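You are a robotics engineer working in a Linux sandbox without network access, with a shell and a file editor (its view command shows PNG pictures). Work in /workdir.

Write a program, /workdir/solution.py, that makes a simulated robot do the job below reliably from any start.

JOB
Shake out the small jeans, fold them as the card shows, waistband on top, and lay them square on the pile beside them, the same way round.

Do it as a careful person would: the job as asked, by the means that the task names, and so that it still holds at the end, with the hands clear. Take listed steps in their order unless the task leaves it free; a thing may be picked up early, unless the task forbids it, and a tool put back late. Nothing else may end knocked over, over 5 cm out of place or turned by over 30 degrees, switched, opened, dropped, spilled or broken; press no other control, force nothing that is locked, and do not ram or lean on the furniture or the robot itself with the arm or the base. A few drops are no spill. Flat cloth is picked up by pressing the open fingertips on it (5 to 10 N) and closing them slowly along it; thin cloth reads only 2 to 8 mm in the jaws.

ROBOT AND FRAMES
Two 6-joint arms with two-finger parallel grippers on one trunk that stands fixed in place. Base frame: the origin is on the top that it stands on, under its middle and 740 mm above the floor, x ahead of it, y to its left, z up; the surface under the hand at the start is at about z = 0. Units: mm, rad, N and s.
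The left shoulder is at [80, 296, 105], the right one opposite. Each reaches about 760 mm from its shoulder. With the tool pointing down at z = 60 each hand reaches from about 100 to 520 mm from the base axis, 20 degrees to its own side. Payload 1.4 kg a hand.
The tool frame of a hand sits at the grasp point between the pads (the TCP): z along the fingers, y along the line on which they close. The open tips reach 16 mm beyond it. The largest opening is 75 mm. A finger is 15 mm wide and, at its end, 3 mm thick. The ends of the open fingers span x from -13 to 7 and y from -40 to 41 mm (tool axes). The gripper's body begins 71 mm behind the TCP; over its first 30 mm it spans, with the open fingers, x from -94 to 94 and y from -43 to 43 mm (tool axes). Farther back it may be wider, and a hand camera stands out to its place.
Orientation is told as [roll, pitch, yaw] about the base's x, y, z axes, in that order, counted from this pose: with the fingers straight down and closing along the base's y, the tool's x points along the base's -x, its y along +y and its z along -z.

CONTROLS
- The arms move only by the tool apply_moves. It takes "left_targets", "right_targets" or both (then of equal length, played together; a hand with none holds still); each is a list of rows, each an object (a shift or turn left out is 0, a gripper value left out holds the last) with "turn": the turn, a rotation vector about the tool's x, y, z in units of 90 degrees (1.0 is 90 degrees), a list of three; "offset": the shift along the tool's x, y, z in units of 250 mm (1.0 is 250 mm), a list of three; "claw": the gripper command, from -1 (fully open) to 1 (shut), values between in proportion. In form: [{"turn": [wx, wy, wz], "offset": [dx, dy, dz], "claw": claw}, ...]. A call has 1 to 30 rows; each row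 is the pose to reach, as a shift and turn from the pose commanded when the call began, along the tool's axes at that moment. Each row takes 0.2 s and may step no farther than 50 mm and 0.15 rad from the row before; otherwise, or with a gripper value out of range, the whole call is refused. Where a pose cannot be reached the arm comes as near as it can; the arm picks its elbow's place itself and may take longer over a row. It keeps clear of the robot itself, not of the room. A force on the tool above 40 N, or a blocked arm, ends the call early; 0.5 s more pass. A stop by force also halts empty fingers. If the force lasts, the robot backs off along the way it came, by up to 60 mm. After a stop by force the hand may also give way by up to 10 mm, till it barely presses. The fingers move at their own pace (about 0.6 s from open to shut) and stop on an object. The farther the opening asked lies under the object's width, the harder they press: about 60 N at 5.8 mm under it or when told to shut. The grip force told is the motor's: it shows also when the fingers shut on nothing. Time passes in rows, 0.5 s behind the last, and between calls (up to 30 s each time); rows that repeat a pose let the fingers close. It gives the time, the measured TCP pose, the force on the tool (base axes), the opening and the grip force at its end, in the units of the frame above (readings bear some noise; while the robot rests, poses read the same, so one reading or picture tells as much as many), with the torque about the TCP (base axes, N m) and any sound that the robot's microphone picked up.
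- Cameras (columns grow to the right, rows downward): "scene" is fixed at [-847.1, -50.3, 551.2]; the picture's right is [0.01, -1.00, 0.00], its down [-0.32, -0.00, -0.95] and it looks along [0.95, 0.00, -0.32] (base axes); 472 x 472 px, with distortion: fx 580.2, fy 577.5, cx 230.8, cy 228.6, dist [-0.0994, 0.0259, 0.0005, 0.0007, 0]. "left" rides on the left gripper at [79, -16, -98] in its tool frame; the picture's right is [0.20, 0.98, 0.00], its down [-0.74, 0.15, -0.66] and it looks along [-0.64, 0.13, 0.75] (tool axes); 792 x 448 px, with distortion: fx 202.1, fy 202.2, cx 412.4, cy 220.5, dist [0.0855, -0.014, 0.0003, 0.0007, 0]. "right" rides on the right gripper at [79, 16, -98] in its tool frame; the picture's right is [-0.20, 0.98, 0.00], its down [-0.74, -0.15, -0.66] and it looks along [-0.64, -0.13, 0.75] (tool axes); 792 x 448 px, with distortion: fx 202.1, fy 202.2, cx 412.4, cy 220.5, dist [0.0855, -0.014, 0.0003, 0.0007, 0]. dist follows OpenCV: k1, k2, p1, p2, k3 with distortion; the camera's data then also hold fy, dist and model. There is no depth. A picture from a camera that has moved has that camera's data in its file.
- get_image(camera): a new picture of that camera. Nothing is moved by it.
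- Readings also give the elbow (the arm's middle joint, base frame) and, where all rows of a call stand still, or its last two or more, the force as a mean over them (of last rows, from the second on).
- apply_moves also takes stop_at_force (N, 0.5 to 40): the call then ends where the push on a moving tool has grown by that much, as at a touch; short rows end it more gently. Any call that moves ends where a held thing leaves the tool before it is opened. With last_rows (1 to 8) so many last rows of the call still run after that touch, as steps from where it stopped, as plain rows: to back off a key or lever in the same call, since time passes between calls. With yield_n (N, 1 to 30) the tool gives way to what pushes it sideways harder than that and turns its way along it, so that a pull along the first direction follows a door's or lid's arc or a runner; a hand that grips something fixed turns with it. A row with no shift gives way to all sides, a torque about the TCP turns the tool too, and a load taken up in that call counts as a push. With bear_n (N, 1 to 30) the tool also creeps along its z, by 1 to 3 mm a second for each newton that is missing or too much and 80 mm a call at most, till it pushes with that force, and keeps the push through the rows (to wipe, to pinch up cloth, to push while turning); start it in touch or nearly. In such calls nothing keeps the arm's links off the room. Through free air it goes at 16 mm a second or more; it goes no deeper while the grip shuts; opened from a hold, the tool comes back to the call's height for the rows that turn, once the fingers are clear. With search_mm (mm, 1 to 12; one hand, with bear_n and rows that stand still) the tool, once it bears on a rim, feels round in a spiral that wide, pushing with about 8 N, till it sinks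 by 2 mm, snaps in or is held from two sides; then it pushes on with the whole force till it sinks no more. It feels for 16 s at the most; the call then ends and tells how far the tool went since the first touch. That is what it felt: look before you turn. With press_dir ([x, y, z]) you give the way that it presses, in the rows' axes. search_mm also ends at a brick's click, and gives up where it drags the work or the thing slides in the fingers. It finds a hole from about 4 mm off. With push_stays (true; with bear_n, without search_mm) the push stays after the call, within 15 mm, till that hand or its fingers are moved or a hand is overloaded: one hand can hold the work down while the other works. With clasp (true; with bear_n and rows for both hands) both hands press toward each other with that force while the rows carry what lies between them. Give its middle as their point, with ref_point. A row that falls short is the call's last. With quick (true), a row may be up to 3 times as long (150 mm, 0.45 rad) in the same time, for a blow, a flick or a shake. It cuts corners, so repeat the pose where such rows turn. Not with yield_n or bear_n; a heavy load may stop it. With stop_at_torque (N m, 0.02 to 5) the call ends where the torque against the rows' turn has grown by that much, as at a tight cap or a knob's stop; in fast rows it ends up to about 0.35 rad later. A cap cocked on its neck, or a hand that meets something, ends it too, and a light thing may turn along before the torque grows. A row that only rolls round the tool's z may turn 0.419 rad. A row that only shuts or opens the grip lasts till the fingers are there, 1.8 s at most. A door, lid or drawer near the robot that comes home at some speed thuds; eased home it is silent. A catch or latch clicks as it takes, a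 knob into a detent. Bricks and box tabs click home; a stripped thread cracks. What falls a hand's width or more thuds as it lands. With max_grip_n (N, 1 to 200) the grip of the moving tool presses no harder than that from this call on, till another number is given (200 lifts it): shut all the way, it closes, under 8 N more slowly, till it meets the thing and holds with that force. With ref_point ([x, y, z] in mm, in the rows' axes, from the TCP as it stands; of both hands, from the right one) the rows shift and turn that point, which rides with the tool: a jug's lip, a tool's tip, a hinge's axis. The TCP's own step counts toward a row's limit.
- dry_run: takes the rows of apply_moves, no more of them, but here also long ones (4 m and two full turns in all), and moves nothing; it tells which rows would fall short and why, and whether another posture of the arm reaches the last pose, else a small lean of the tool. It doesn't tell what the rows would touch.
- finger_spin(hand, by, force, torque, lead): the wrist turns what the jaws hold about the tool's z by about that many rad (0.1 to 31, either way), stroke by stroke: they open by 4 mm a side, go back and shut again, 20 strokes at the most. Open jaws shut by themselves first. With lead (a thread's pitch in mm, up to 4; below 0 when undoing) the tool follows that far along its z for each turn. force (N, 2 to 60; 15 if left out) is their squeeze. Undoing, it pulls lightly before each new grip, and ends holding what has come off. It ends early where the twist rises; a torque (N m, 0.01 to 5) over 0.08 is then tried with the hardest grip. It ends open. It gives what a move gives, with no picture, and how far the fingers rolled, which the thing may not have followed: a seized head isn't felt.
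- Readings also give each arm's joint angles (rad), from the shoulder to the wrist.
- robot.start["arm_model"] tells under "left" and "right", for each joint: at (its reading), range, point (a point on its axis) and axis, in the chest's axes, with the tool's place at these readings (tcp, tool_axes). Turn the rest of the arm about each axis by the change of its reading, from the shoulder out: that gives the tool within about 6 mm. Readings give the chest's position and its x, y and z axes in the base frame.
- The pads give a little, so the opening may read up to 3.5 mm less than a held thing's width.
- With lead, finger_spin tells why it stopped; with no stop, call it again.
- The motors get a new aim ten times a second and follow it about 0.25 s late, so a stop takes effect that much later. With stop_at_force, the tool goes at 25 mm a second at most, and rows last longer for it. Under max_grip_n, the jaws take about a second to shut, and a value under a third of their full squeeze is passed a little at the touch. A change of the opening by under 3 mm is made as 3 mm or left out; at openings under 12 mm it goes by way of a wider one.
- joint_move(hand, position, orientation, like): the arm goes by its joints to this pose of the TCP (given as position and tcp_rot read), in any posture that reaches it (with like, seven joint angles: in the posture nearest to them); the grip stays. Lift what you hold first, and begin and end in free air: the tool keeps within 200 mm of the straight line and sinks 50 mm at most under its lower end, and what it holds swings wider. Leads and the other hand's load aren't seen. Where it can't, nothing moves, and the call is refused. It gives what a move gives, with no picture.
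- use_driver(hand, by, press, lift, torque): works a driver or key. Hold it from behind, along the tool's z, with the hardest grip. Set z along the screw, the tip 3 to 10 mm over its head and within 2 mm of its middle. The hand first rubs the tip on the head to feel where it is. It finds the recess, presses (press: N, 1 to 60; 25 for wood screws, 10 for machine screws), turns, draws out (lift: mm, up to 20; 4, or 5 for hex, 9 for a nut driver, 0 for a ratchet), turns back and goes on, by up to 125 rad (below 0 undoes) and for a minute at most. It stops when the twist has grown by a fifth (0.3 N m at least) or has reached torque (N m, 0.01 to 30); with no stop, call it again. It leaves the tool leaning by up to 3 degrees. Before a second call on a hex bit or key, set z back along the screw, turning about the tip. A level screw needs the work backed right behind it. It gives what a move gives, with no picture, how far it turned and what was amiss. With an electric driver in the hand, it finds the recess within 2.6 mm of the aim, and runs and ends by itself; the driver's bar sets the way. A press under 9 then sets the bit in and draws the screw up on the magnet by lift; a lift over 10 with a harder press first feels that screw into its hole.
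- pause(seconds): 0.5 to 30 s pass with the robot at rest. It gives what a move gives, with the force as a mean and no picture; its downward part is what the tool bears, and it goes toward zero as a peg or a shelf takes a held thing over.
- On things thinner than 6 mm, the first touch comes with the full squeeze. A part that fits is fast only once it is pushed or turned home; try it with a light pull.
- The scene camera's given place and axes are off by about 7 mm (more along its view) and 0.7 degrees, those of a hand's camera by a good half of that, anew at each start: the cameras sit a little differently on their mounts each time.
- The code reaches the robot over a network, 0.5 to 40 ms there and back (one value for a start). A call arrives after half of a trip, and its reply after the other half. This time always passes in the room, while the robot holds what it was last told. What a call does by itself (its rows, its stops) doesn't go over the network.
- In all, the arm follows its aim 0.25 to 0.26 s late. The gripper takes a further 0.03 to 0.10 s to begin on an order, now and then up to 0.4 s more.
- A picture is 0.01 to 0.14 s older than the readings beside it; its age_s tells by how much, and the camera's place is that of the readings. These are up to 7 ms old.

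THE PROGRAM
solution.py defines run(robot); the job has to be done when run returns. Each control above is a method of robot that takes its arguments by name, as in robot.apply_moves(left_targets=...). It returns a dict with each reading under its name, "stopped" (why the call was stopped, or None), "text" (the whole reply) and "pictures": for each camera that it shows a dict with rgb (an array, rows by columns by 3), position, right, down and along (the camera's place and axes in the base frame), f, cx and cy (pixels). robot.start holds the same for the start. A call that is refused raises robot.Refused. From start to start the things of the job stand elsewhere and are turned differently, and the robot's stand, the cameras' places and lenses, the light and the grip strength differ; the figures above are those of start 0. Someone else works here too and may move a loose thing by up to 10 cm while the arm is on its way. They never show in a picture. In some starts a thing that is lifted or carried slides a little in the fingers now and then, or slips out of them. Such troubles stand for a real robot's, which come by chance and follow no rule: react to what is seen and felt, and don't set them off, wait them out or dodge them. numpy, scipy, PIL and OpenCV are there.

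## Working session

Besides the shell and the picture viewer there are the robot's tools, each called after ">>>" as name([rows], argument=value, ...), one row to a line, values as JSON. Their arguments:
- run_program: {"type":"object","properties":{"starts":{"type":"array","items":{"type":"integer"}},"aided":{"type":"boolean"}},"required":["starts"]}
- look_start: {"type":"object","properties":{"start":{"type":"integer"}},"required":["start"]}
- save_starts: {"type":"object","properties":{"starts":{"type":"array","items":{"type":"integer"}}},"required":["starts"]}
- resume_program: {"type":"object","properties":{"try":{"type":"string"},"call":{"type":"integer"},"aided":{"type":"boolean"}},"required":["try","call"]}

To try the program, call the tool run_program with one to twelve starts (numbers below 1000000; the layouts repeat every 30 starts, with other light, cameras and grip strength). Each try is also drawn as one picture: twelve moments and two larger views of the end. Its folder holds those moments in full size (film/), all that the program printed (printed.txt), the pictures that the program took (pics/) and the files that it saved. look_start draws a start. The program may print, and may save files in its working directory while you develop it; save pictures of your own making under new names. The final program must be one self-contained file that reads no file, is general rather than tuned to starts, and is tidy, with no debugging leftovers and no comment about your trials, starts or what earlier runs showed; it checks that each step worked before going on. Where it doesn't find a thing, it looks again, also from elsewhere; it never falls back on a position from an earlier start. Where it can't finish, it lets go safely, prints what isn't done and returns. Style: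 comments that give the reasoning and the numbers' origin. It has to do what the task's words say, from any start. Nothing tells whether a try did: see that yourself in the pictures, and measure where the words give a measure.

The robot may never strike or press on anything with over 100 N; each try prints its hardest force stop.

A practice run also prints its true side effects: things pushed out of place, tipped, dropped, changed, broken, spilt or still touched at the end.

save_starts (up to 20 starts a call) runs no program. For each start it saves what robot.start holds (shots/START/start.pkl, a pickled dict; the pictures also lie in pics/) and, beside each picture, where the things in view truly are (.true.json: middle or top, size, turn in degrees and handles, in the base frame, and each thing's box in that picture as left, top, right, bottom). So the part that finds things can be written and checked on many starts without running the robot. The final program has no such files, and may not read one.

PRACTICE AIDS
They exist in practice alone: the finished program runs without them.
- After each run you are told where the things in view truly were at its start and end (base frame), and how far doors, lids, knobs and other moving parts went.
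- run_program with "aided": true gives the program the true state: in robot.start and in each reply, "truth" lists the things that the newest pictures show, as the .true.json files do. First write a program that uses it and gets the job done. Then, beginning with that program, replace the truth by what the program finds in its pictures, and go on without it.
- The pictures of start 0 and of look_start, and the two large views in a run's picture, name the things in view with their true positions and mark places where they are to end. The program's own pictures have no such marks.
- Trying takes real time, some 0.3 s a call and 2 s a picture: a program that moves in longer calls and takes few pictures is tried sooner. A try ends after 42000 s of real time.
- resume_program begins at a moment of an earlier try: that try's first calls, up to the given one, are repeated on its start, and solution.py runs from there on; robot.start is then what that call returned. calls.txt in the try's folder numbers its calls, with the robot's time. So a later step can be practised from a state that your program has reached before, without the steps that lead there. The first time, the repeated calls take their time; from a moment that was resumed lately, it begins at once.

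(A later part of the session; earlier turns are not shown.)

```bash
cd /workdir; cat dev/see.py dev/e14.py; cat tmp/v.py
```

```text
# What the hand hides of the right camera's picture with the jaws nearly shut (pixels).
HAND_OUTLINE = np.array([(390, 196), (430, 180), (508, 280), (526, 330), (562, 328), (562, 448), (284, 448), (284, 360),
                         (330, 328), (334, 293)])


def unhidden(side, shape):
    """Where a hand's picture shows the room."""
    free = np.ones(shape[:2], np.uint8)
    cv2.fillPoly(free, [HAND_OUTLINE * [-1, 1] + [825, 0] if side == "left" else HAND_OUTLINE], 0)
    free[[0, 1, -2, -1]] = free[:, [0, 1, -2, -1]] = 0
    return free


class Chart:
    """The work area seen from above, at 2 mm a cell: rows run along x, columns along y."""
    CELL, LOW, HIGH = 2.0, np.array([-60.0, -760.0]), np.array([760.0, 420.0])
    POINTS = np.stack(np.meshgrid(np.arange(LOW[0], HIGH[0], CELL), np.arange(LOW[1], HIGH[1], CELL), indexing="ij"), -1)

    def __init__(self, pic, z=6.0):
        rgb = cv2.GaussianBlur(pic["rgb"].astype(np.float32), (0, 0), 0.6)
        free = unhidden(pic["camera"], rgb.shape)
        uv = project(pic, np.dstack([self.POINTS, np.full(self.POINTS.shape[:2], z)])).astype(np.float32)
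        self.rgb = cv2.remap(rgb, uv, None, cv2.INTER_LINEAR)
        self.seen = cv2.remap(free, uv, None, cv2.INTER_NEAREST) > 0
        self.seen &= np.linalg.norm(self.POINTS - pic["position"][:2], axis=-1) < 2.0 * pic["position"][2]
        blue = np.log((self.rgb[..., 2] + 8) / (self.rgb[..., 0] + 8))
        light = self.rgb.sum(-1)
        self.blue = blue - np.median(blue[self.seen & (light > np.percentile(light[self.seen], 70))])
        self.denim = self.seen & (ndimage.gaussian_filter(self.blue, 0.7) > 0.14)

    def at(self, layer, points):
        cells = (np.asarray(points) - self.LOW) / self.CELL
        return ndimage.map_coordinates(layer.astype(np.float32), np.moveaxis(cells, -1, 0), order=1)



def find_corner(chart, near, along, hand, within=45.0, turn=0.45, spread=np.radians(102)):
    """A corner of denim on the table: its place, the bearing of the edge that runs from it, and how well it fits.

    The second edge lies spread further round, to the left where hand is 1 and to the right where it is -1.
    """
    sign = np.where(chart.seen, np.clip((chart.blue - 0.2) / 0.15, -1, 1), 0.0)
    first, second = np.arange(4, 70, 5.0)[:, None], np.arange(4, 45, 5.0)[:, None]
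    rim = np.r_[first * [1, 0], second * heading(spread)]
    inward = np.r_[first * 0 + [0, 1], second * 0 - left_of(heading(spread))]
    probes = np.concatenate([rim + d * inward for d in (-7, -2, 2, 7)] + [[[-6, -6], [-10, -3], [-3, -10]]]) * [1, hand]
    want = np.r_[np.repeat([-1, -1, 1, 1], len(rim)), -3, -3, -3]
    corner, angle = np.asarray(near, float), along
    for step, far, swing in ((4.0, within, turn), (0.7, 5.0, 0.1)):
        grid = np.arange(-far, far + 0.1, step)
        places = corner + np.stack(np.meshgrid(grid, grid), -1).reshape(-1, 2)
        angles = angle + np.arange(-swing, swing + 0.01, step / 50)
        fit = np.array([chart.at(sign, places[:, None] + probes @ turn_about(2, a)[:2, :2].T) @ want for a in angles])
        i, j = np.unravel_index(fit.argmax(), fit.shape)
        corner, angle = places[j], angles[i]
    return corner, angle, fit.max() / abs(want).sum()

def A_(u,v,z,az,rise,w=(3,1,1),sl=6,roll=90): return (UV(u,v,z),pointing(D(az),D(rise),D(roll)),w,sl)
TOP=A_(140,85,670,50,10,2)
def take_corner(rig,c,w,n,sg,d,h,s=12.):
    out=-w*np.cos(D(sg))+n*np.sin(D(sg)); g=at_height(c,0); az=bearing(w); T=TOP[0]
    rest=[(g*.75+T*.25+10*UP,pointing(az,D(-65),D(90)),.4,10),(g*.35+T*.65+20*UP,pointing((az+D(50))/2,D(-15),D(90)),.4,12),TOP]
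    return nip(rig,side,c-s*n+d*np.tan(D(sg))*n*.5,out,d,4.,h,rest,d+24,flip_for(out,-n),tag='B')
def corners(rig,c,b,l,h,push,d=32.,s=38.,skew=D(30)):
    out=-b*np.cos(skew)+l*np.sin(skew); g=at_height(c+s*l+d*b,0); az=D(-10)
    rest=[(g+150*UP+at_height(l*30,0),frame(at_height(b*.3-l*.5,-1),at_height(l,-.3)),.5,8),((g+HIGH)/2+30*UP,pointing(az,D(-10)),.5,12),(HIGH,pointing(az,RISE),3,5)]
    return nip(rig,side,c+s*l-.3*s*b,out,d,8.,h,rest,d+24,flip_for(out,l),push=push,cap=25.,tag='both')[0]

def spread(rig,N,fake):
    vend=(-75,-95)[N%2]
    lay=[A_(200,100,480,35,-10,.5,12),A_(320,125,330,25,-50,.5,10),A_(430,130,200,45,-85),A_(445,50,160,45,-70),A_(450,-20,90,45,-55),A_(452,vend,22,45,-50,(10,2,2),3)]
    for j in range(3):
        if j:
            qq,_=glide(rig,side,[A_(420,20,140,45,-65,.5,8),A_(290,100,400,35,-20,.5,12),TOP],tag='up'); rig.follow({side:qq})
        shake(rig,side,n=2); snaps(rig,'scene'); B,A,neck=truth3(rig); r=rig.tip(side); log('HANG',[uvz(k-r) for k in (B,A,neck)],rig.width(side))
        qq,ii=glide(rig,side,[TOP]+lay,tag='lay')
        rig.follow({side:qq[:ii[3]+1]},42); rig.follow({side:qq[ii[3]:]},32); pic=rig.picture('left')
        B,A,neck=truth3(rig); log('LAY',np.linalg.norm(A-B).round(),[uvz(k) for k in (rig.tip(side),B,A,neck)],jeans_truth(rig).get('lies_open'))
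        if fake: return UV(415,112,0)[:2],D(-123)
        c,az,fit=find_corner(Chart(pic,5.),UV(415,110,0)[:2],D(-123),-1); log('CORNER',uvz(at_height(c,0)),np.degrees(az).round(),fit.round(2))
        if np.linalg.norm(A-B)>183 and fit>.6: return c,az
def fold_back(rig,A,az,tilt,low,bite=14.,s=12.):
    g=tip_of(side,rig.aim[side]); b=heading(az); l=-left_of(b); e=A+s*l+bite*b; M=lambda k,z:at_height(g[:2]+(e-g[:2])*k,z); firm=(8,.3,.3); C=lambda t:pointing(az+np.pi,D(-90-t),D(90))
    q,i=glide(rig,side,[(M(.15,75),C(-25),firm,5),(M(.5,105),C(0),firm,5),(M(.9,65),C(tilt*.7),firm,4),(M(1,32),C(tilt),(20,2,2),2),(M(1,low),C(tilt),(20,2,2),2),
        (M(1,low+12)-at_height(8*b,0),C(tilt),5,2),(M(1,55)-at_height(25*b,0),C(tilt),3,3),(M(1,110)-at_height(20*b,0),C(0),.5,8)],tag='back')
    rig.follow({side:q[:i[1]+1]},30); snaps(rig,'right'); rig.follow({side:q[i[1]:i[3]+1]},30); off=settle(rig,side,tries=1); snaps(rig,'right'); rig.play({side:[q[i[4]]+off]*2}); snaps(rig,'right'); log('OVER',[uvz(k) for k in [rig.tip(side)]+truth3(rig)],'aim',uvz(M(1,low)))
    rig.play({side:[(q[i[4]]+off,16.),(q[i[4]]+off,30.),(q[i[5]]+off,40.),(q[i[5]]+off,40.)]+list(q[i[5]+1:])})
@guarded
def run(robot):
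    rig = Rig(robot); true_room(rig); N=variant()%12; fake='fake' in os.getcwd()
    survey(rig); H,th=heap_frame(rig)
    peel(rig,H,th)
    rig.go("left",watch(rig,"left",(300,-230,150),np.array([230,200,430.])),opening=14.)
    for k in range(3):
        c,w,n=band_of(rig,fake)
        if not fake: c=corner_fit(rig.chart,c,w,n)
        q,i=take_corner(rig,c,w,n,0,(24,30)[N//2%2],1.5)
        if rig.width(side)>1.5: break
        let_go(rig,side,q[1:2])
    else: return
    rig.follow({side:q})
    found=spread(rig,N,fake)
    if not found: return
    A0,az=found; b=heading(az); l=-left_of(b); fold_back(rig,A0,az,*[(10,12),(25,12),(25,18)][N//4])
    pic=see(rig,A0+50*b+50*l,b,110,110); B,A,neck=truth3(rig); log('HALVED',((B-A)[:2]@b).round(),((B-A)[:2]@l).round(),[uvz(k) for k in (B,A,neck)])
    c=A0
    if not fake: c,az,fit=find_corner(Chart(pic,7.),A0,az,-1); log('CORNER',uvz(at_height(c,0)),np.degrees(az).round(),fit.round(2)); b=heading(az); l=-left_of(b)
    q=corners(rig,c,b,l,(6,8.5)[N//2%2],(0,.6)[N%2],d=34.); rig.follow({side:q})
    Z=[(35,110,45),(15,110,45),(35,95,70)]; zlays(rig,[Z[N%3],Z[(N+1)%3]])
    m,v=rig.room.pile[:2]; see(rig,m,v,150,125,100.); snaps(rig,'scene'); log('END',jeans_truth(rig))
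exec(open('/workdir/dev/tools.py').read()); exec(open('/workdir/dev/see.py').read())
U=heading(-np.pi/4);V=heading(np.pi/4)
for s in (8,42,78,112,248,282,318,190):
    d=f'/workdir/runs/019_start{s}'; L=[l for l in open(d+'/log.txt') if l[:4]=='LAY ']; j=[l[4] for l in L].index('3')
    fs=sorted(glob.glob(d+'/pics/*_left.png'))[5:]; p=load(fs[3*j+2]); c,az,fit=find_corner(Chart(p,5.),415*U+110*V,np.radians(-123),-1); print(s,round(c@U),round(c@V),np.degrees(az).round(),fit.round(2),eval(L[j][L[j].index('['):L[j].rindex(']')+1])[2])
```

```bash
cd /workdir; cat dev/base.py dev/plan.py dev/arm.py dev/vis.py
```

```text
import numpy as np
import cv2
from scipy import ndimage
from scipy.linalg import block_diag
from scipy.optimize import least_squares, minimize
from scipy.spatial.transform import Rotation

# ------------------------------------------------------------------ the arms
# Lengths are read off robot.start["arm_model"] (mm). Joint angles are counted
# here from the posture "upper arm upright, tool straight down", with the same
# signs for both arms: turn, shoulder, elbow, wrist pitch, wrist side, roll.
SIDES = ("left", "right")
OTHER = {"left": "right", "right": "left"}
BASE = {"left": np.array([60.0, 300.0, 0.0]), "right": np.array([60.0, -300.0, 0.0])}
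SHOULDER_OUT, SHOULDER_UP, UPPER_ARM, WRIST_DROP = 20.0, 105.0, 264.0, 74.0
FOREARM = np.array([245.0, 0.0, 60.0])
WRIST_TO_TCP = np.array([44.0, 0.0, 166.3])
# The joints' ranges, less 0.06 rad, and less what would stretch the elbow or bring two wrist axes into line.
Q_LOW = np.array([-2.5, -1.47, -1.0, -3.04, -1.3, -2.0])
Q_HIGH = np.array([2.5, 2.0, 1.42, -0.09, 1.3, 2.0])
TOOL_DOWN = np.diag([-1.0, 1.0, -1.0])
UP = np.array([0.0, 0.0, 1.0])
TIP = 16.0          # the fingertips lie this far beyond the TCP
FULL_OPEN = 75.0
# What the motors' readings miss: an angle for each joint and a shift of the whole arm. calibrate() fills these in.
BIAS = {side: np.zeros(6) for side in SIDES}
SHIFT = {side: np.zeros(3) for side in SIDES}


def turn_about(axis, angle):
    """Rotation matrices about a base axis (0, 1, 2) for an array of angles."""
    angle = np.asarray(angle, float)
    i, j = (axis + 1) % 3, (axis + 2) % 3
    R = np.zeros(angle.shape + (3, 3))
    R[..., axis, axis] = 1.0
    R[..., i, i] = R[..., j, j] = np.cos(angle)
    R[..., j, i] = np.sin(angle)
    R[..., i, j] = -R[..., j, i]
    return R


def rpy(roll, pitch, yaw):
    return turn_about(2, yaw) @ turn_about(1, pitch) @ turn_about(0, roll) @ TOOL_DOWN


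def rotvec(R):
    return Rotation.from_matrix(R).as_rotvec()


def rotmat(v):
    return Rotation.from_rotvec(v).as_matrix()


def unit(v):
    v = np.asarray(v, float)
    return v / (np.linalg.norm(v, axis=-1, keepdims=True) + 1e-12)


def heading(angle):
    return np.array([np.cos(angle), np.sin(angle)])


def bearing(v):
    return float(np.arctan2(v[1], v[0]))


def left_of(v):
    return np.array([-v[1], v[0]])


def wrap(angle):
    return (angle + np.pi) % (2 * np.pi) - np.pi


def at_height(xy, z):
    return np.array([xy[0], xy[1], z], float)


def joints_of(side, read):
    s = 1.0 if side == "right" else -1.0
    return np.array([s * read[0], read[1], read[3] - np.pi / 2, read[4] - np.pi / 2,
                     s * (read[5] - np.pi / 2), s * read[6]])


def chain(side, q):
    """Shoulder, elbow, knuckle and wrist points, the wrist link's axes, and the tool's pose."""
    q = np.asarray(q, float) + BIAS[side]
    Ra = turn_about(2, q[..., 0])
    shoulder = BASE[side] + SHIFT[side] + Ra @ np.array([SHOULDER_OUT, 0, SHOULDER_UP])
    elbow = shoulder + Ra @ turn_about(1, q[..., 1]) @ (UPPER_ARM * UP)
    knuckle = elbow + Ra @ turn_about(1, q[..., 1] + q[..., 2]) @ FOREARM
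    Rw = Ra @ turn_about(1, q[..., 1] + q[..., 2] + q[..., 3])
    wrist = knuckle - Rw @ (WRIST_DROP * UP)
    R = Rw @ turn_about(0, -q[..., 4]) @ turn_about(2, -q[..., 5]) @ TOOL_DOWN
    return shoulder, elbow, knuckle, wrist, Rw, wrist + R @ WRIST_TO_TCP, R


def fk(side, q):
    return chain(side, q)[5:]


def as_read(side, q):
    """The tool's pose as the robot itself reckons it."""
    p, R = fk(side, q - BIAS[side])
    return p - SHIFT[side], R


def tip_of(side, q):
    p, R = fk(side, q)
    return p + TIP * R[..., 2]


def reach(side, tip, wrist):
    """Joint angles that put the fingertips at a place, given the hand's pitch and its two other wrist angles."""
    wrist = wrist + wrist_angles(BIAS[side])
    Rw = turn_about(1, wrist[..., 0])
    R = Rw @ turn_about(0, -wrist[..., 1]) @ turn_about(2, -wrist[..., 2]) @ TOOL_DOWN
    hand = R @ (WRIST_TO_TCP + TIP * UP) - Rw @ (WRIST_DROP * UP)
    t = np.asarray(tip, float) - BASE[side] - SHIFT[side]
    ahead = np.sqrt(np.maximum(t[..., 0] ** 2 + t[..., 1] ** 2 - hand[..., 1] ** 2, 1.0))
    turn = np.arctan2(t[..., 1], t[..., 0]) - np.arctan2(hand[..., 1], ahead)
    r, z = ahead - hand[..., 0] - SHOULDER_OUT, t[..., 2] - hand[..., 2] - SHOULDER_UP
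    fore, d = np.linalg.norm(FOREARM), np.hypot(r, z)
    shoulder = np.arctan2(r, z) - np.arccos(np.clip((UPPER_ARM ** 2 + d ** 2 - fore ** 2) / (2 * UPPER_ARM * d), -1, 1))
    elbow = (np.pi / 2 + np.arctan2(FOREARM[2], FOREARM[0])
             - np.arccos(np.clip((UPPER_ARM ** 2 + fore ** 2 - d ** 2) / (2 * UPPER_ARM * fore), -1, 1)))
    return np.stack([turn, shoulder, elbow, wrist[..., 0] - shoulder - elbow, wrist[..., 1], wrist[..., 2]], -1) - BIAS[side]


def wrist_angles(q):
    return np.stack([q[..., 1] + q[..., 2] + q[..., 3], q[..., 4], q[..., 5]], -1)


def facing(closing, tilt=0.0):
    """The tool's turn when it closes along this bearing, with the fingers tilted from straight down towards it."""
    return rpy(tilt, 0.0, np.asarray(closing) - np.pi / 2)


def camera_pose(side, p, R):
    """Place and axes (rows: right, down, along) of a hand's camera, from the mounts' nominal figures."""
    s = 1.0 if side == "right" else -1.0
    axes = np.array([[-0.202 * s, 0.979, 0.0], [-0.738, -0.152 * s, -0.657], [-0.644, -0.133 * s, 0.754]])
    return p + R @ np.array([79.0, 16.0 * s, -98.0]), axes @ np.swapaxes(R, -1, -2)


def arm_balls(side, q, opening=FULL_OPEN):
    """The arm as balls (centres, radii): 0-3 fingers, 4-12 the rest of the hand, then wrist and links."""
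    shoulder, elbow, knuckle, wrist, Rw, p, R = chain(side, q)
    h, s = opening / 2, 1.0 if side == "right" else -1.0
    hand = np.array([[-3, h + 2, 10, 6], [-3, -h - 2, 10, 6], [-10, h + 7, -25, 15], [-10, -h - 7, -25, 15],
                     [-18, h + 11, -62, 20], [-18, -h - 11, -62, 20], [-68, h + 11, -66, 17], [-68, -h - 11, -66, 17],
                     [-44, 30, -88, 34], [-44, -30, -88, 34], [-44, 0, -130, 33],
                     [88, 16 * s, -104, 22], [30, 10 * s, -115, 14]], float)
    balls = [p[..., None, :] + hand[:, :3] @ np.swapaxes(R, -1, -2)]
    links = [wrist, wrist + Rw @ np.array([52.0, 0, 0]), knuckle]
    q = np.asarray(q, float)
    heel = elbow + turn_about(2, q[..., 0]) @ turn_about(1, q[..., 1] + q[..., 2]) @ (FOREARM * UP)
    links += [knuckle + (heel - knuckle) * k for k in (0.25, 0.5, 0.75, 1.0)]
    links += [elbow + (shoulder - elbow) * k for k in (0.0, 0.25, 0.5, 0.75, 1.0)]
    links.append(BASE[side] + 40 * UP + 0 * shoulder)
    radii = np.r_[hand[:, 3], 36, 40, 42, 32, 32, 34, 42, 48, 38, 33, 33, 44, 40]
    return np.concatenate(balls + [np.stack(links, -2)], -2), radii


def pointing(towards, rise=0.0, roll=0.0):
    """The tool's turn when it points level along a bearing, or rises from there; unrolled, its x and camera are below."""
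    return rpy(0.0, -np.pi / 2 - rise, towards) @ turn_about(2, roll)


# ------------------------------------------------------------------ keeping clear
MAST_FOOT = 52.0                                # radius of the foot of the robot's mast, at the origin
MAST_AXIS = unit([-0.36, 0.0, 1.0])             # the mast leans back
TO_WALL, WALL = heading(np.pi / 4), 480.0
CARD_HALF, CARD_DEPTH, CARD_TOP, CARD_LEAN = 210.0, 193.0, 265.0, np.radians(22.5)

ARM_MARGIN = np.r_[np.zeros(16), np.full(10, 35.0)]     # the robot keeps its forearms this much farther from the other arm


class Room:
    """What the arms must keep off: table, mast, card (with the wall behind it) and pile."""

    def __init__(self):
        self.card = None        # middle of the card's front foot, and the direction along it
        self.pile = None        # middle, direction towards the waistbands, half length, half width, top

    def card_gap(self, p):
        foot, along = self.card
        a, n, z = (p[..., :2] - foot) @ along, (p[..., :2] - foot) @ left_of(along), p[..., 2]
        c, s = np.cos(CARD_LEAN), np.sin(CARD_LEAN)
        face = np.maximum(np.maximum(z * s - n * c, z * s + (n - CARD_DEPTH - 30) * c), z - CARD_TOP)
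        return np.hypot(np.maximum(face, 0), np.maximum(abs(a) - CARD_HALF, 0))

    def pile_gap(self, p):
        middle, along, length, width, top = self.pile
        d = p[..., :2] - middle
        out = np.stack([abs(d @ along) - length, abs(d @ left_of(along)) - width, p[..., 2] - top], -1)
        return np.linalg.norm(np.maximum(out, 0), axis=-1)

    def clearance(self, side, q, opening=FULL_OPEN, other=None, floor=0.0, touching=True):
        """Least gap (mm) round the arm. With touching, the fingers may meet the table and the pile."""
        balls, radii = arm_balls(side, q, opening)
        free = slice(4 if touching else 0, 16)
        gaps = [(balls[..., free, 2] - radii[free] - floor).min(-1)]
        if self.card is not None:
            gaps.append((self.card_gap(balls) - radii).min(-1) - 8.0)   # its place is known less well
        gaps.append((WALL - balls[..., :2] @ TO_WALL - radii).min(-1))
        if self.pile is not None:
            gaps.append((self.pile_gap(balls[..., free, :]) - radii[free]).min(-1))
        up = np.maximum(balls @ MAST_AXIS - 40.0, 0)
        girth = np.where(balls[..., 2] < 90 + radii, MAST_FOOT, 28.0)
        gaps.append((np.linalg.norm(balls - up[..., None] * MAST_AXIS - 40 * UP, axis=-1) - girth - radii).min(-1))
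        own = np.linalg.norm(balls[..., :13, None, :] - balls[..., None, 20:, :], axis=-1)
        gaps.append((own - radii[:13, None] - radii[20:]).min((-1, -2)))
        own = np.linalg.norm(balls[..., 11:12, :] - balls[..., 16:19, :], axis=-1)
        gaps.append((own - radii[11] - radii[16:19]).min(-1))
        # With the wrist near the axis of the arm's base, a small step of the tool would swing the whole arm.
        out = np.stack([np.cos(q[..., 0]), np.sin(q[..., 0])], -1)
        gaps.append(((balls[..., 13, :2] - BASE[side][:2]) * out).sum(-1) - 75.0)
        if other is not None:
            far = np.linalg.norm(balls[..., :20, None, :] - other[0][..., None, :, :], axis=-1)
            gaps.append((far - (radii + ARM_MARGIN)[:20, None] - other[1]).min((-1, -2)) - 8.0)
        return np.min(gaps, 0)


WRIST_GRID = np.stack(np.meshgrid(np.arange(-2.6, 0.9, 0.22), np.linspace(-1.25, 1.25, 11), np.linspace(-1.95, 1.95, 17),
                                  indexing="ij"), -1)
HALF_TURN = np.diag([-1.0, -1.0, 1.0])      # the jaws grip the same when rolled by half a turn


def steer(room, side, tips, turns, weights=1.0, slack=3.0, start=None, others=None, opening=12.0, grip=np.eye(3)):
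    """Joint angles that take the fingertips along a path, and how badly they do it.

    The wrist often can't give the turns that are wanted, so weights say how much
    each of the tool's three axes matters at each point, and slack how many mm
    the fingertips may stray. Dynamic programming over a grid of wrist angles
    finds the best way roughly; least squares then make it smooth and exact.
    """
    tips, n = np.asarray(tips, float), len(tips)
    turns, weights = np.broadcast_to(turns, (n, 3, 3)), np.broadcast_to(weights, (n, 3))
    slack = np.broadcast_to(slack, n)

    def misfit(q, i, most=np.inf):
        p, R = fk(side, q)
        other = None if others is None else (np.broadcast_to(others[0], (n,) + others[0].shape[-2:])[i], others[1])
        gap = room.clearance(side, q, opening, other)
        askew = (R @ grip - turns[i]) * np.sqrt(np.minimum(weights[i], most))[..., None, :]
        return np.concatenate([(p + TIP * R[..., 2] - tips[i]) / slack[i][..., None], askew.reshape(q.shape[:-1] + (9,)),
                               np.stack([np.maximum(25 - gap, 0) / 30, np.maximum(7 - gap, 0) / 1.5], -1)], -1)

    total = 0.0 if start is None else 4 * ((WRIST_GRID - wrist_angles(start)) ** 2).sum(-1)
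    back = []
    for i in range(n):
        steps = []
        for axis in range(3 if i else 0):
            moves = np.stack([ndimage.shift(total, np.eye(3)[axis] * d, order=0, cval=1e9) + 0.2 * d * d
                              for d in (-2, -1, 0, 1, 2)])
            steps.append(moves.argmin(0) - 2)
            total = moves.min(0)
        back.append(steps)
        q = reach(side, tips[i], WRIST_GRID)
        beyond = np.maximum(np.maximum(Q_LOW - q, q - Q_HIGH), 0).sum(-1)
        near = beyond < 0.4
        cost = 400.0 + 400 * beyond
        cost[near] = np.minimum((misfit(q[near], i, 12.0)[:, 3:] ** 2).sum(-1), 300) + 100 * beyond[near]
        total = total + cost
    cell = list(np.unravel_index(total.argmin(), total.shape))
    wrist = []
    for steps in back[::-1]:
        wrist.append(WRIST_GRID[tuple(cell)])
        for axis in range(len(steps) - 1, -1, -1):
            cell[axis] -= steps[axis][tuple(cell)]
    rough = np.clip(reach(side, tips, np.array(wrist[::-1])), Q_LOW + 1e-3, Q_HIGH - 1e-3)

    every = np.arange(n)
    links = 1.5 * np.kron(np.eye(n) - np.eye(n, k=-1), np.eye(6))[6 * (start is None):]
    anchor = np.zeros(len(links))
    if start is not None:
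        anchor[:6] = 1.5 * start

    def jacobian(x):
        r = misfit(x.reshape(n, 6) + 1e-4 * np.eye(7, 6)[:, None], every)
        return np.vstack([block_diag(*np.moveaxis((r[:6] - r[6]) / 1e-4, 0, -1)), links])

    fit = least_squares(lambda x: np.r_[misfit(x.reshape(n, 6), every).ravel(), links @ x - anchor], rough.ravel(),
                        jacobian, bounds=(np.tile(Q_LOW, n), np.tile(Q_HIGH, n)), max_nfev=25, ftol=3e-3)
    return fit.x.reshape(n, 6), 2 * fit.cost


def polyline(corners, step=35.0):
    """Points about a step apart along straight pieces."""
    corners = np.asarray(corners, float)
    points = [corners[:1]]
    for a, b in zip(corners, corners[1:]):
        n = max(1, int(round(np.linalg.norm((b - a)[:3]) / step)))
        points.append(a + (b - a) * np.arange(1, n + 1)[:, None] / n)
    return np.concatenate(points)


def free_way(room, side, start, goal, other, floor):
    """Joint angles of via points that join two postures in free air, or None."""
    def gap(q):
        return room.clearance(side, q, FULL_OPEN, other, floor, touching=False)

    def free(a, b):
        # 14 mm all round; where an end of the way has less, the arm must draw away from there.
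        k = np.linspace(0, 1, 20)[:, None]
        q = a[..., None, :] * (1 - k) + b[..., None, :] * k
        need = np.min([gap(end) - 0.5 + 25 * abs(q - end).max(-1) for end in (start, goal)], 0)
        return (gap(q) > np.minimum(need, 14.0)).all(-1)

    if free(start, goal):
        return [goal]
    rng = np.random.default_rng(0)
    for spread in (0.25, 0.4, 0.6, 0.9):
        via = start + (goal - start) * rng.random((200, 1)) + rng.normal(0, spread, (200, 6))
        via = np.clip(via, Q_LOW, Q_HIGH)
        via = via[free(start, via)]
        via = via[free(via, goal)]
        if len(via):
            length = abs(via - start).max(1) + abs(via - goal).max(1) + 0.2 * abs(via - (start + goal) / 2).sum(1)
            return [via[length.argmin()], goal]
    return None


# ------------------------------------------------------------------ moving
# The joints' stiffness in N mm per rad, to work out how far beyond the table
# an aim must lie for a given push.
STIFFNESS = np.array([80e3, 80e3, 80e3, 10e3, 10e3, 10e3])
ROW_MM, ROW_RAD = 49.0, 0.147       # just under the longest row allowed


class Trouble(Exception):
    """A step went wrong in a way that calls for a new look at the jeans."""


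def row_sizes(side, q, mm=ROW_MM, rad=ROW_RAD):
    """How many rows each step of a joint path is worth."""
    p, R = as_read(side, q)
    return np.maximum(np.linalg.norm(np.diff(p, axis=0), axis=1) / mm,
                      np.linalg.norm(rotvec(np.swapaxes(R[:-1], 1, 2) @ R[1:]), axis=1) / rad)


def paced(paths, mm=45.0):
    """Joint paths (side: postures, equally many) cut anew into even rows; each path's first posture is left out."""
    n = len(next(iter(paths.values())))
    where = np.linspace(0, n - 1, 20 * (n - 1) + 1)
    fine = {s: np.stack([np.interp(where, np.arange(n), c) for c in np.transpose(q)], -1) for s, q in paths.items()}
    length = np.r_[0, np.max([row_sizes(s, q, mm, 0.138) for s, q in fine.items()], 0).cumsum()]
    marks = np.linspace(0, length[-1], max(int(np.ceil(length[-1])), 1) + 1)[1:]
    return {s: list(np.stack([np.interp(marks, length, c) for c in q.T], -1)) for s, q in fine.items()}


class Rig:
    """The two arms. They are commanded by joint angles, so that every row is within reach."""

    def __init__(self, robot):
        self.robot, self.room = robot, Room()
        self.last = robot.start
        self.aim = {s: self.joints(s) for s in SIDES}
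        self.sent = {s: self.pose(s) for s in SIDES}        # the pose that the next rows count from
        self.opening = {s: FULL_OPEN for s in SIDES}
        self.mount = {s: np.zeros(6) for s in SIDES}        # how each camera sits off its told place: mm, rad

    def pose(self, side):
        return np.array(self.last[side + "_position"], float), rpy(*self.last[side + "_tcp_rot"])

    def tip(self, side):
        return tip_of(side, self.joints(side))

    def joints(self, side):
        return joints_of(side, self.last[side + "_joint angles"])

    def balls(self, side):
        balls, radii = arm_balls(side, self.joints(side), self.width(side))
        return balls, radii + ARM_MARGIN

    def width(self, side):
        return float(self.last[side + "_gripper_width"])

    def force(self, side):
        return np.array(self.last[side + "_force"], float)

    def play(self, paths, quick=False, **options):
        """Run paths (side: list of postures, or of (posture, opening)) together; steps too long are split."""
        rows = {s: [np.r_[self.aim[s], self.opening[s]]] for s in paths}
        for i in range(max(len(path) for path in paths.values())):
            ends = {}
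            for s, path in paths.items():
                goal = path[min(i, len(path) - 1)]
                goal = np.r_[goal] if isinstance(goal, tuple) else np.r_[goal, rows[s][-1][6]]
                ends[s] = np.r_[rows[s][-1][:6], goal[6]], goal
            size = max(row_sizes(s, np.linspace(a[:6], b[:6], 9)).max() * 8 for s, (a, b) in ends.items())
            for s, (a, b) in ends.items():
                rows[s] += list(np.linspace(a, b, max(int(np.ceil(size / (3 if quick else 1))), 1) + 1)[1:])
        if quick:
            options["quick"] = True
        for i in range(1, len(rows[s]), 30):
            for s in paths:
                p0, R0 = self.sent[s]
                options[s + "_targets"] = [
                    {"offset": (R0.T @ (p - p0) / 250.0).tolist(), "turn": (rotvec(R0.T @ R) / (np.pi / 2)).tolist(),
                     "claw": float(np.clip(1 - 2 * row[6] / FULL_OPEN, -1, 1))}
                    for row in rows[s][i:i + 30] for p, R in [as_read(s, row[:6])]]
            self.last = self.robot.apply_moves(**options)
            note(self, "move")
            fault = self.last["stopped"] or ("out of reach" in self.last["text"] and "a pose was out of reach")
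            for s in paths:
                row = rows[s][i:i + 30][-1]
                self.aim[s], self.opening[s] = self.joints(s) if fault else row[:6], row[6]
                self.sent[s] = self.pose(s) if fault else as_read(s, row[:6])
            if fault:
                raise Trouble(fault)

    def follow(self, paths, mm=45.0):
        self.play(paced({s: np.vstack([self.aim[s], q]) for s, q in paths.items()}, mm))

    def way_to(self, side, goal, floor=85.0, opening=FULL_OPEN):
        """Rows of a free way to a posture, with the fingers over floor (the heap is 75 mm high)."""
        via = free_way(self.room, side, self.aim[side], np.asarray(goal, float), self.balls(OTHER[side]), floor)
        if via is None:
            raise Trouble("no free way for the %s arm" % side)
        return [(q, opening) for q in paced({side: np.vstack([self.aim[side]] + via)})[side]]

    def go(self, side, goal, **how):
        self.play({side: self.way_to(side, goal, **how)})

    def steer(self, side, tips, turns, *how, free=False, lean=0.0, **more):
        """A joint path from the present aim or, with free, from anywhere and with the jaws either way round."""
        more.setdefault("others", self.balls(OTHER[side]))
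        if not free:
            return steer(self.room, side, tips, turns, *how, start=self.aim[side], **more)
        return min((steer(self.room, side, tips, turns, *how, grip=flip @ turn_about(1, lean), **more) for flip in (np.eye(3), HALF_TURN)),
                   key=lambda way: way[1])

    def picture(self, camera):
        reply = self.robot.get_image(camera=camera)
        note(self, "picture", reply)
        pic = dict(reply["pictures"][camera], camera=camera)
        if camera not in SIDES:
            return pic
        q = self.joints(camera)
        return moved(dict(pic, joints=q), camera_error(camera, q, 0.0, 0.0, self.mount[camera]))


def pressed(side, q, force):
    """The aim at which a hand that rests in this posture pushes with this force (base axes)."""
    jacobian = (tip_of(side, q + 1e-4 * np.eye(6)) - tip_of(side, q)) / 1e-4
    return np.clip(q + jacobian @ force / STIFFNESS, Q_LOW - 0.04, Q_HIGH + 0.04)

# ---------------------------------------------------------------- camera geometry
def axes_of(pic):
    return np.array([pic["right"], pic["down"], pic["along"]], float)


def project(pic, points):
    c = (np.asarray(points, float) - pic["position"]) @ axes_of(pic).T
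    depth = c[..., 2]
    x, y = c[..., 0] / np.maximum(depth, 1e-6), c[..., 1] / np.maximum(depth, 1e-6)
    k1, k2, p1, p2, k3 = pic["dist"]
    r2 = x * x + y * y
    g = 1 + r2 * (k1 + r2 * (k2 + r2 * k3))
    u = pic["f"] * (x * g + 2 * p1 * x * y + p2 * (r2 + 2 * x * x)) + pic["cx"]
    v = pic["fy"] * (y * g + p1 * (r2 + 2 * y * y) + 2 * p2 * x * y) + pic["cy"]
    bad = (depth < 1) | (r2 > 4.4)
    return np.stack([np.where(bad, -1e4, u), np.where(bad, -1e4, v)], -1)


def rays(pic, pixels):
    K = np.array([[pic["f"], 0, pic["cx"]], [0, pic["fy"], pic["cy"]], [0, 0, 1]])
    n = cv2.undistortPointsIter(np.asarray(pixels, float).reshape(-1, 1, 2), K, np.array(pic["dist"], float),
                                None, None, (cv2.TERM_CRITERIA_COUNT, 20, 0)).reshape(-1, 2)
    return np.c_[n, np.ones(len(n))] @ axes_of(pic)


def on_plane(pic, pixels, z):
    d = rays(pic, pixels)
    return pic["position"] + d * ((z - pic["position"][2]) / d[:, 2])[:, None]
```

```bash
cd /workdir; cat dev/view.py dev/cal.py dev/dbg.py
```

```text
def viewpoint(rig, side, points, opening=14.0, avoid=(), floor=110.0):
    """A posture from which the hand's camera sees all these points, from as near and as steeply as it can."""
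    lens, points, other = rig.robot.start["pictures"][side], np.asarray(points, float), rig.balls(OTHER[side])
    free = ndimage.distance_transform_edt(np.pad(unhidden(side, lens["rgb"].shape), 1))

    def merit(q):
        place, axes = camera_pose(side, *fk(side, q))
        sight = points - place[:, None]
        far = np.linalg.norm(sight, axis=-1)
        uv = project(dict(lens, position=0, right=[1, 0, 0], down=[0, 1, 0], along=[0, 0, 1]), sight @ np.swapaxes(axes, 1, 2))
        margin = ndimage.map_coordinates(free, [uv[..., 1], uv[..., 0]], order=0)
        balls, radii = arm_balls(side, q)
        balls = balls[:, None, 16:] - place[:, None, None]
        along = np.clip((balls * sight[:, :, None]).sum(-1) / far[..., None] ** 2, 0, 1)
        hidden = (np.linalg.norm(balls - along[..., None] * sight[:, :, None], axis=-1) < radii[16:]).any(-1)
        sharp = (-sight[..., 2] / far) ** 2 * 400 / np.maximum(far, 220)
        value = (np.clip(margin / 20, 0, 1) * ~hidden * (3 + sharp)).mean(-1) - 0.1 * abs(q - rig.aim[side]).max(-1)
        for taken in avoid:
            value -= np.maximum(1 - np.linalg.norm(place - taken, axis=-1) / 120, 0)
        return np.where(rig.room.clearance(side, q, opening, other, floor, False) > 22, value, -9)

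    rng = np.random.default_rng(0)
    q = rng.uniform([-1.0, -1.2, -1.0, -1.6, -1.2, -1.95], [1.0, 0.8, 1.0, -0.12, 1.2, 1.95], (2500, 6))
    q[:, 0] += bearing(points.mean(0) - BASE[side])
    for spread in (0.3, 0.2, 0.1, 0.0):
        best = q[np.argsort(-merit(q))[:12]]
        q = np.vstack([best, np.clip(np.repeat(best, 50, 0) + rng.normal(0, spread, (600, 6)), Q_LOW + 0.03, Q_HIGH - 0.03)])
    log(' view', best[0].round(2), merit(best[:1]).round(2), camera_pose(side, *fk(side, best[0]))[0].round())
    return best[0]


# ------------------------------------------------------------------ calibration
# The hand lies degrees from where it is read, which is centimetres in a picture
# from 40 cm. The table's mottling must look the same from every posture; that
# gives the joints' hidden angles, and with them the true camera and fingertips.
def moved(pic, error):
    """The picture with its camera shifted (mm) and turned (rad), both in base axes."""
    right, down, along = axes_of(pic) @ rotmat(error[3:]).T
    return dict(pic, position=pic["position"] + error[:3], right=right, down=down, along=along)


def camera_error(side, q, bias, shift, mount):
    """How a hand's camera lies off its told pose, with a further bias and shift on top of those known."""
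    p0, R0 = as_read(side, q)
    p1, R1 = fk(side, q + bias)
    off = camera_pose(side, p1 + shift + R1 @ mount[:3], R1)[0] - camera_pose(side, p0, R0)[0]
    return np.r_[off, rotvec(R1 @ rotmat(mount[3:]) @ R0.T)]


def grain(chart):
    """The mottling of the bare table, and where it shows."""
    light = np.log(chart.rgb.sum(-1) + 20)
    bare = (chart.seen & (ndimage.gaussian_filter(light, 1) > np.percentile(light[chart.seen], 75) - 0.42)
            & (abs(ndimage.gaussian_filter(chart.blue, 1.5)) < 0.07))
    bare = cv2.erode(bare.astype(np.float32), np.ones((9, 9)))
    fine, broad = (cv2.GaussianBlur(light * bare, (0, 0), s) / (cv2.GaussianBlur(bare, (0, 0), s) + 1e-4) for s in (1.2, 4))
    spots = (fine - broad) * bare
    return np.clip(spots / (np.sqrt((spots ** 2).sum() / (bare.sum() + 1)) + 1e-6), -3, 3).astype(np.float32), bare


def same_spots(a, b, search, half=20):
    """Pairs of places where two charts show the same patch of table."""
    pairs, wide = [], half + search
    for i in range(wide, a[0].shape[0] - wide, half):
        for j in range(wide, a[0].shape[1] - wide, half):
            patch = np.s_[i - half:i + half + 1, j - half:j + half + 1]
            if min(a[1][patch].mean(), b[1][patch].mean()) < 0.5:
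                continue
            fit = cv2.matchTemplate(b[0][i - wide:i + wide + 1, j - wide:j + wide + 1], a[0][patch], cv2.TM_CCORR_NORMED)
            r, c = np.unravel_index(fit.argmax(), fit.shape)
            if fit[r, c] > 0.35 and 0 < r < 2 * search and 0 < c < 2 * search:
                peak = [(v[0] - v[2]) / (2 * (v[0] + v[2]) - 4 * v[1] - 1e-9) for v in (fit[r - 1:r + 2, c], fit[r, c - 1:c + 2])]
                pairs.append([Chart.POINTS[i, j], Chart.POINTS[i, j] + Chart.CELL * (np.array([r, c]) - search + peak)])
    return np.reshape(pairs, (-1, 2, 2))


def calibrate(rig, side, pics, known=()):
    """Find an arm's bias from pictures taken before any was known; returns them corrected, or None.

    The first picture is the one from the start. Corrected pictures of the other hand tie the two arms together.
    """
    home = pics[0]["joints"]
    level = 4.0 if known else 1e-3
    spread = np.r_[1e-4, 0.008, 0.008, 0.05, 0.05, 0.05, level, level, 4.0, [2.0] * 3, [0.005] * 3]     # as the robot's data tell

    def model(x):
        # The fingertips are read nearly right where the arm starts, which ties the chart to the base.
        x = x * spread
        return x[:6], fk(side, home)[0] - fk(side, home + x[:6])[0] + x[6:9], x[9:]

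    def corrected(x):
        return [moved(p, camera_error(side, p["joints"], *model(x))) for p in pics] + list(known)

    def gaps(x):
        now = corrected(x)
        return np.concatenate([hit(now[i], a) - hit(now[j], b) for i, j, a, b in links])

    def hit(pic, sight):
        d = sight @ axes_of(pic)
        return (pic["position"] - d * pic["position"][2] / d[:, 2:])[:, :2]

    def misfit(x, scale):
        g = gaps(x) / scale
        size = np.linalg.norm(g, axis=1, keepdims=True) + 1e-9
        return np.r_[0.5 * (g / size * np.sqrt(np.log1p(size ** 2))).ravel(), x]

    x = np.zeros(len(spread))
    for search, scales in ((32, (12.0, 4.0)), (10, (2.5,)), (5, (1.5,))):
        now = corrected(x)
        grains = [grain(Chart(p, 0.0)) for p in now]
        links = []
        for i in range(len(now)):
            for j in range(min(i, len(pics))):
                pairs = same_spots(grains[i], grains[j], search)
                sights = [(np.c_[pairs[:, k], np.zeros(len(pairs))] - p["position"]) @ axes_of(p).T for k, p in enumerate((now[i], now[j]))]
                links.append((i, j, *sights))
        if sum(len(link[2]) for link in links) < 25:
            return None
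        for scale in scales:
            x = least_squares(misfit, x, args=(scale,), max_nfev=30).x
    size = np.linalg.norm(gaps(x), axis=1)
    log('calibration', side, len(size), np.median(size).round(2), np.degrees(model(x)[0]).round(1), model(x)[1].round(1), (x * spread)[6:9].round(1), (model(x)[2] * ([1] * 3 + [57.3] * 3)).round(1))
    if np.median(size) > 4.0:
        return None
    now = corrected(x)
    BIAS[side], SHIFT[side], rig.mount[side] = model(x)
    return now[:len(pics)]

import time, os, pickle
T0=time.time()
LOG=open('log.txt','w')
def log(*a):
    print(*a, file=LOG, flush=True)
CALLS=[0]; COST=[0]; SHOWN=['right']
def note(rig, tag, reply=None):
    CALLS[0]+=1
    if reply is not None:
        rig.truth=reply.get('truth') or getattr(rig,'truth',None)
        cam=list(reply['pictures'])[0]
        if cam in SIDES: CAMS.append(dict(reply['pictures'][cam],rgb=0,side=cam,joints=rig.joints(cam))); keep_cams(rig)
        t=[t for t in reply.get('truth') or [] if t['name']=='small jeans']
        log(CALLS[0],'pic',cam,*([{k:np.round(t[0][k]).astype(int).tolist() for k in ('top_z','own_corners','neck')}|{'open':t[0].get('lies_open')}] if t else []))
        return
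    L = rig.last
    log(CALLS[0], tag, 't', L['t'], 'wall', round(time.time()-T0), *[f"| tip {np.round(rig.tip(s)).astype(int).tolist()} F {np.round(rig.force(s),1).tolist()} w {rig.width(s)}" for s in SHOWN], L['stopped'] or '', *[l for l in L['text'].split('\n') if 'reach' in l or 'sound' in l or 'heard' in l])
def variant():
    return int(os.getcwd().split('start')[-1].split('_')[0])//30
def true_room(rig):
    for t in rig.robot.start.get('truth') or []:
        if 'card' in t['name']:
            a=heading(np.radians(t['yaw'])); rig.room.card=(np.array(t['centre'][:2])-96.5*left_of(a),a)
        if 'folded' in t['name'] and t['centre'][2]>60:
            rig.room.pile=(np.array(t['centre'][:2]),heading(np.radians(t['yaw']+90)),123,98,77)
def jeans_truth(rig):
    return [t for t in (getattr(rig,'truth',None) or rig.robot.start['truth']) if t['name']=='small jeans'][0]
D=np.radians
VIEWS=dict(band=[-0.62,-0.4,0,-0.22,-0.25,1.9],left=[0.5,-0.4,0,-0.22,-0.25,1.9],right=[-0.35,-0.4,0,-0.22,-0.25,1.9],mid0=[0.19,-0.37,0.19,-0.15,-0.62,0.25],pile=[-0.67,0.48,-0.82,-0.52,-0.63,1.45],centre=[0.05,-0.4,0,-0.22,-0.25,1.9])
PARK_LEFT=np.array([-0.3,-0.25,-0.6,-1.75,0,0])
CAMS=[]
def keep_cams(rig):
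    pickle.dump([(np.array(p['position']),{k:v for k,v in dict(moved(p,camera_error(p['side'],p['joints'],0.,0.,rig.mount[p['side']])),rgb=0).items() if k in('position','right','down','along','joints')}) for p in CAMS],open('cams.pkl','wb'))
def look(rig,name):
    rig.go('right',VIEWS[name],opening=14.); return rig.picture('right')
def heap_frame(rig):
    """maps layout-0 heap coordinates to this start's"""
    t=[t for t in rig.robot.start['truth'] if t['name']=='small jeans'][0]
    a0,b0=np.array([241.,-387]),np.array([279.,-27]); a,b=np.array(t['own_corners'][0][:2]),np.array(t['neck'][:2])
    th=bearing(b-a)-bearing(b0-a0); Rz=turn_about(2,th)[:2,:2]
    return (lambda p: b+Rz@(np.array(p[:2])-b0)), th
def shifted(side,q,d): return np.clip(reach(side,tip_of(side,q)+d,wrist_angles(q)),Q_LOW,Q_HIGH)
def shake(rig, side, d=(0,0,-70), n=3):
    q=rig.aim[side]; low=shifted(side,q,np.array(d))
    rig.play({side:[low,low,q,q]*n+[q,q]},quick=True)
def report(side,q,tips,cost):
    log('plan cost',round(cost,1),'tip err',np.linalg.norm(tip_of(side,q)-tips,axis=1).round().astype(int).tolist())
def pinch(rig, side, q, opening=75., force=7., rows=5):
    """q[0] contact, q[1], q[2] above it"""
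    low=shifted(side,q[0],22*UP); want=tip_of(side,low)
    rig.play({side:rig.way_to(side,q[2],opening=opening,floor=70)+[q[1],low,low]})
    off=np.zeros(6)
    for k in range(2):
        log('  hover err',(rig.tip(side)-want).round(1),'dq',np.degrees(rig.joints(side)-low).round(1))
        if np.linalg.norm((rig.tip(side)-want)[:2])<2.: break
        off+=0.8*(low-rig.joints(side)); rig.play({side:[low+off]*2})
    P=lambda f:pressed(side,q[0]+off,-f*UP)
    rig.play({side:[shifted(side,q[0],10*UP)+off,q[0]+off,P(force-1.5)]})
    log('  contact err',(rig.tip(side)-tip_of(side,q[0])).round(1))
    J=lambda k:pressed(side,shifted(side,q[0],fk(side,q[0])[1][:,0]*0.7*(-1)**k)+off,-force*UP)
    try: rig.play({side:[(J(k),w) for k,w in enumerate(np.linspace(opening,0,rows+1)[1:])]+[P(force)]})
    except Trouble as e:
        log('  trouble',e); rig.play({side:[(P(force),0.),P(force+1)]})
    log('HELD',rig.width(side),'err',(rig.tip(side)-tip_of(side,q[0])).round(1))
    return rig.width(side)
LVIEWS=[[-0.6,-0.4,0,-0.22,0.25,-1.9],[-1.15,-0.4,0,-0.22,0.25,-1.9],[-1.2,-0.37,0.19,-0.15,0.62,-0.25],[-1.25,-0.45,0,-0.22,-0.25,1.9]]
def survey_left(rig,first,known):
    pics=[first]
    for q in LVIEWS:
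        rig.go('left',q,opening=14.); pics.append(rig.picture('left'))
    calibrate(rig,'left',pics,known); rig.go('left',PARK_LEFT)
    pickle.dump((BIAS,SHIFT,rig.mount),open('cal.pkl','wb')); keep_cams(rig)
def survey(rig):
    first={s:dict(rig.robot.start['pictures'][s],joints=rig.joints(s),camera=s) for s in SIDES}
    rig.go('left',PARK_LEFT)
    pics=[first['right']]+[look(rig,n) for n in ('pile','right','mid0','left')]
    pics=calibrate(rig,'right',pics)
    rig.go('right',VIEWS['right'],opening=14.)
    survey_left(rig,first['left'],pics and pics[2:] or ())
    return pics
def let_go(rig, side, q, w=40):
    rig.play({side:[(rig.aim[side],w)]*3+list(q)})
def route(rig, side, knots, step=45., lean=0.):
    """knots: rows of x,y,z,closing az,tilt,wx,wy,wz,slack; returns joint path and index of each knot"""
    knots=np.array(knots,float); pts=polyline(knots,step); idx=[int(np.abs(pts-k).sum(1).argmin()) for k in knots]
    q,c=rig.steer(side,pts[:,:3],facing(pts[:,3],pts[:,4]),pts[:,5:8],pts[:,8],free=True,lean=lean)
    R=fk(side,q)[1]; W=facing(pts[:,3],pts[:,4]); R=R@(np.eye(3) if R[0][:,1]@W[0][:,1]>0 else HALF_TURN)@turn_about(1,lean); log(' plan',round(c,1),'tip err',np.linalg.norm(tip_of(side,q)-pts[:,:3],axis=1)[idx].round().astype(int).tolist(),'x err',[int(np.degrees(np.arccos(min(1,abs(R[i][:,0]@W[i][:,0]))))) for i in idx],'tilt',[int(np.degrees(np.arctan2(R[i][:2,2]@heading(pts[i,3]),-R[i][2,2]))) for i in idx])
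    return q,idx
def K(xy,z,az,tilt=0.,w=(4,.3,.3),slack=5.):
    return [xy[0],xy[1],z,az,D(tilt),*np.broadcast_to(w,3),slack]
def start_knots(g,z,az,tilt=0.):
    return [K(g,z,az,tilt,30,1),K(g,z+40,az,tilt,20,1),K(g,z+85,az,tilt,(4,1,1),4)]
def near(a,b): return b+wrap(a-b)
def waist_truth(rig):
    t=jeans_truth(rig); return [np.array(c[:2]) for c in t['own_corners'][2:]+[t['neck']]]
def guarded(f):
    def run(robot):
        try: f(robot)
        except Exception:
            import traceback; log(traceback.format_exc()); print('crash')
    return run

def glide(rig, side, knots, step=45., grip=np.eye(3), start='aim', others=None, opening=12., tag=''):
    """knots: (tip, turn, weights, slack)"""
    pts=[np.r_[knots[0][0],np.broadcast_to(knots[0][2],3),knots[0][3]]]; turns=[knots[0][1]]; idx=[0]
    for a,b in zip(knots,knots[1:]):
        r=rotvec(a[1].T@b[1]); n=max(1,int(round(max(np.linalg.norm(np.subtract(b[0],a[0]))/step,np.linalg.norm(r)/.4))))
        pa,pb=pts[-1],np.r_[b[0],np.broadcast_to(b[2],3),b[3]]
        for k in np.arange(1,n+1)/n:
            p=pa+(pb-pa)*k; p[3:6]=pa[3:6]**(1-k)*pb[3:6]**k; pts.append(p); turns.append(a[1]@rotmat(r*k))
        idx.append(len(pts)-1)
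    pts=np.array(pts); turns=np.array(turns)
    if isinstance(start,str): start=rig.aim[side]
    q,c=steer(rig.room,side,pts[:,:3],turns,pts[:,3:6],pts[:,6],start,rig.balls(OTHER[side]) if others is None else others,opening,grip)
    R=fk(side,q)[1]@grip; COST[0]=c
    log(' plan',tag,side,round(c,1),'tip err',np.linalg.norm(tip_of(side,q)-pts[:,:3],axis=1)[idx].round().astype(int).tolist(),'axes err',[np.degrees(np.arccos(np.clip((R[i]*turns[i]).sum(0),-1,1))).round().astype(int).tolist() for i in idx])
    return q,idx
def snaps(rig,*cams):
    return [rig.picture(c) for c in cams or ('scene','left','right')]
def settle(rig,side,n=2,tol=2.5,tries=2):
    """trim the aim till the joints read what was asked"""
    want=rig.aim[side].copy()
    for k in range(tries):
        if np.linalg.norm(rig.tip(side)-tip_of(side,want))<tol: break
        rig.play({side:[rig.aim[side]+0.85*(want-rig.joints(side))]*n})
    return rig.aim[side]-want
def run_no():
    try: return int(os.getcwd().split('/')[-1][:3])
    except ValueError: return int(os.environ.get('RUN',0))
def watch(rig,side,target,place):
    """a posture whose camera looks at target from about place, target in the free upper part of the picture"""
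    def cost(q):
        p,R=fk(side,q); c,A=camera_pose(side,p,R); d=A@unit(np.array(target,float)-c)
        return np.r_[(c-place)/60,(d-unit([0,-.45,1]))*10,A[0][2]*0+A[1][2]*2,max(25-rig.room.clearance(side,q,14.,rig.balls(OTHER[side]),85.,False),0)/3]
    rng=np.random.default_rng(0); best=min((least_squares(cost,rng.uniform(Q_LOW,Q_HIGH)*.5+np.array([0,0,0,-.75,0,0]),bounds=(Q_LOW,Q_HIGH),max_nfev=60) for k in range(8)),key=lambda f:f.cost)
    log(' watch',best.cost.round(1),best.x.round(2),camera_pose(side,*fk(side,best.x))[0].round()); return best.x
def hook(rig,side,edge,out,d,layers,rest,opening=None,force=7.,cap=25.,tag='hook',lean=0.,flip=None,grip=np.eye(3)):
    """edge pinch: inner fingertip stays d inside the edge, the outer one sweeps the table. rest(R, tip) gives the knots that follow."""
    h=2.1*layers+1.5; az=bearing(out); W0=opening or min(75.,d+28.); I=at_height(edge-d*out,h)
    def at(w,F):
        th=min(np.arcsin(min(1,h/w)),D(cap)); R=facing(az,-th); return I+R[:,1]*w/2+UP*.5,R@F@turn_about(1,-lean)
    plans=[]
    for F in (np.eye(3),HALF_TURN) if flip is None else (flip,):
        p,R=at(W0,F); pe,Re=at(2.1*layers*1.5,F)
        plans.append((glide(rig,side,[(p+85*UP,R,(4,1,1),4),(p+40*UP,R,20,1),(p,R,30,1),(pe,Re,30,1),(pe+45*UP,Re,5,2)]+rest(F),start=None,tag=tag),COST[0],F))
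    (q,i),_,F=min(plans,key=lambda a:a[1])
    ws=np.arange(W0,0,-8.)[1:]; poses=[at(max(w+3,2.1*layers*1.5),F) for w in ws]
    qs,_=steer(rig.room,side,[a[0] for a in poses],[a[1] for a in poses],60,.5,q[i[2]],None,12.)
    rig.play({side:rig.way_to(side,q[0],opening=W0,floor=70)+[q[i[1]]]+[shifted(side,q[i[2]],22*UP)]*2})
    off=settle(rig,side,tol=2.); c=q[i[2]]
    rig.play({side:[shifted(side,c,10*UP)+off,c+off,pressed(side,c+off,-(force-1)*UP)]})
    log('  contact err',(rig.tip(side)-tip_of(side,c)).round(1)); rig.picture(side)
    J=lambda k,a:pressed(side,shifted(side,a,fk(side,a)[1][:,0]*0.7*(-1)**k)+off,-force*UP)
    rows=[(J(k,a),w) for k,(a,w) in enumerate(zip(qs,ws))]+[(J(len(qs),qs[-1]),0.),J(len(qs)+1,qs[-1])]
    try: rig.play({side:rows})
    except Trouble as e:
        log('  trouble',e); rig.play({side:[(rows[-2][0],0.),rows[-1]]})
    log('HELD',rig.width(side),'err',(rig.tip(side)-tip_of(side,qs[-1])).round(1)); rig.picture(side)
    return q[i[3]:],[k-i[3] for k in i[5:]]

def resumed(robot,name,aims,opening=(75.,14.)):
    rig=Rig(robot); d='/workdir/runs/'+name; b,sh,m=pickle.load(open(d+'/cal.pkl','rb')); BIAS.update(b); SHIFT.update(sh); rig.mount.update(m if isinstance(m,dict) else {'right':m})
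    st=pickle.load(open('/workdir/shots/%d/start.pkl'%(int(name.split('start')[1])%30),'rb')); rig.first=st
    import json
    class R: start={'truth':[t for c in ('scene','left','right') for t in json.load(open('/workdir/shots/%d/pics/000_%s.true.json'%(int(name.split('start')[1])%30,c)))['things']]}
    rig.robot=R; true_room(rig); rig.robot=robot
    for s,q,w in zip(SIDES,aims,opening):
        rig.opening[s]=w
        if 'fake' not in os.getcwd(): rig.aim[s]=np.array(q,float); rig.sent[s]=as_read(s,rig.aim[s])
    return rig
```

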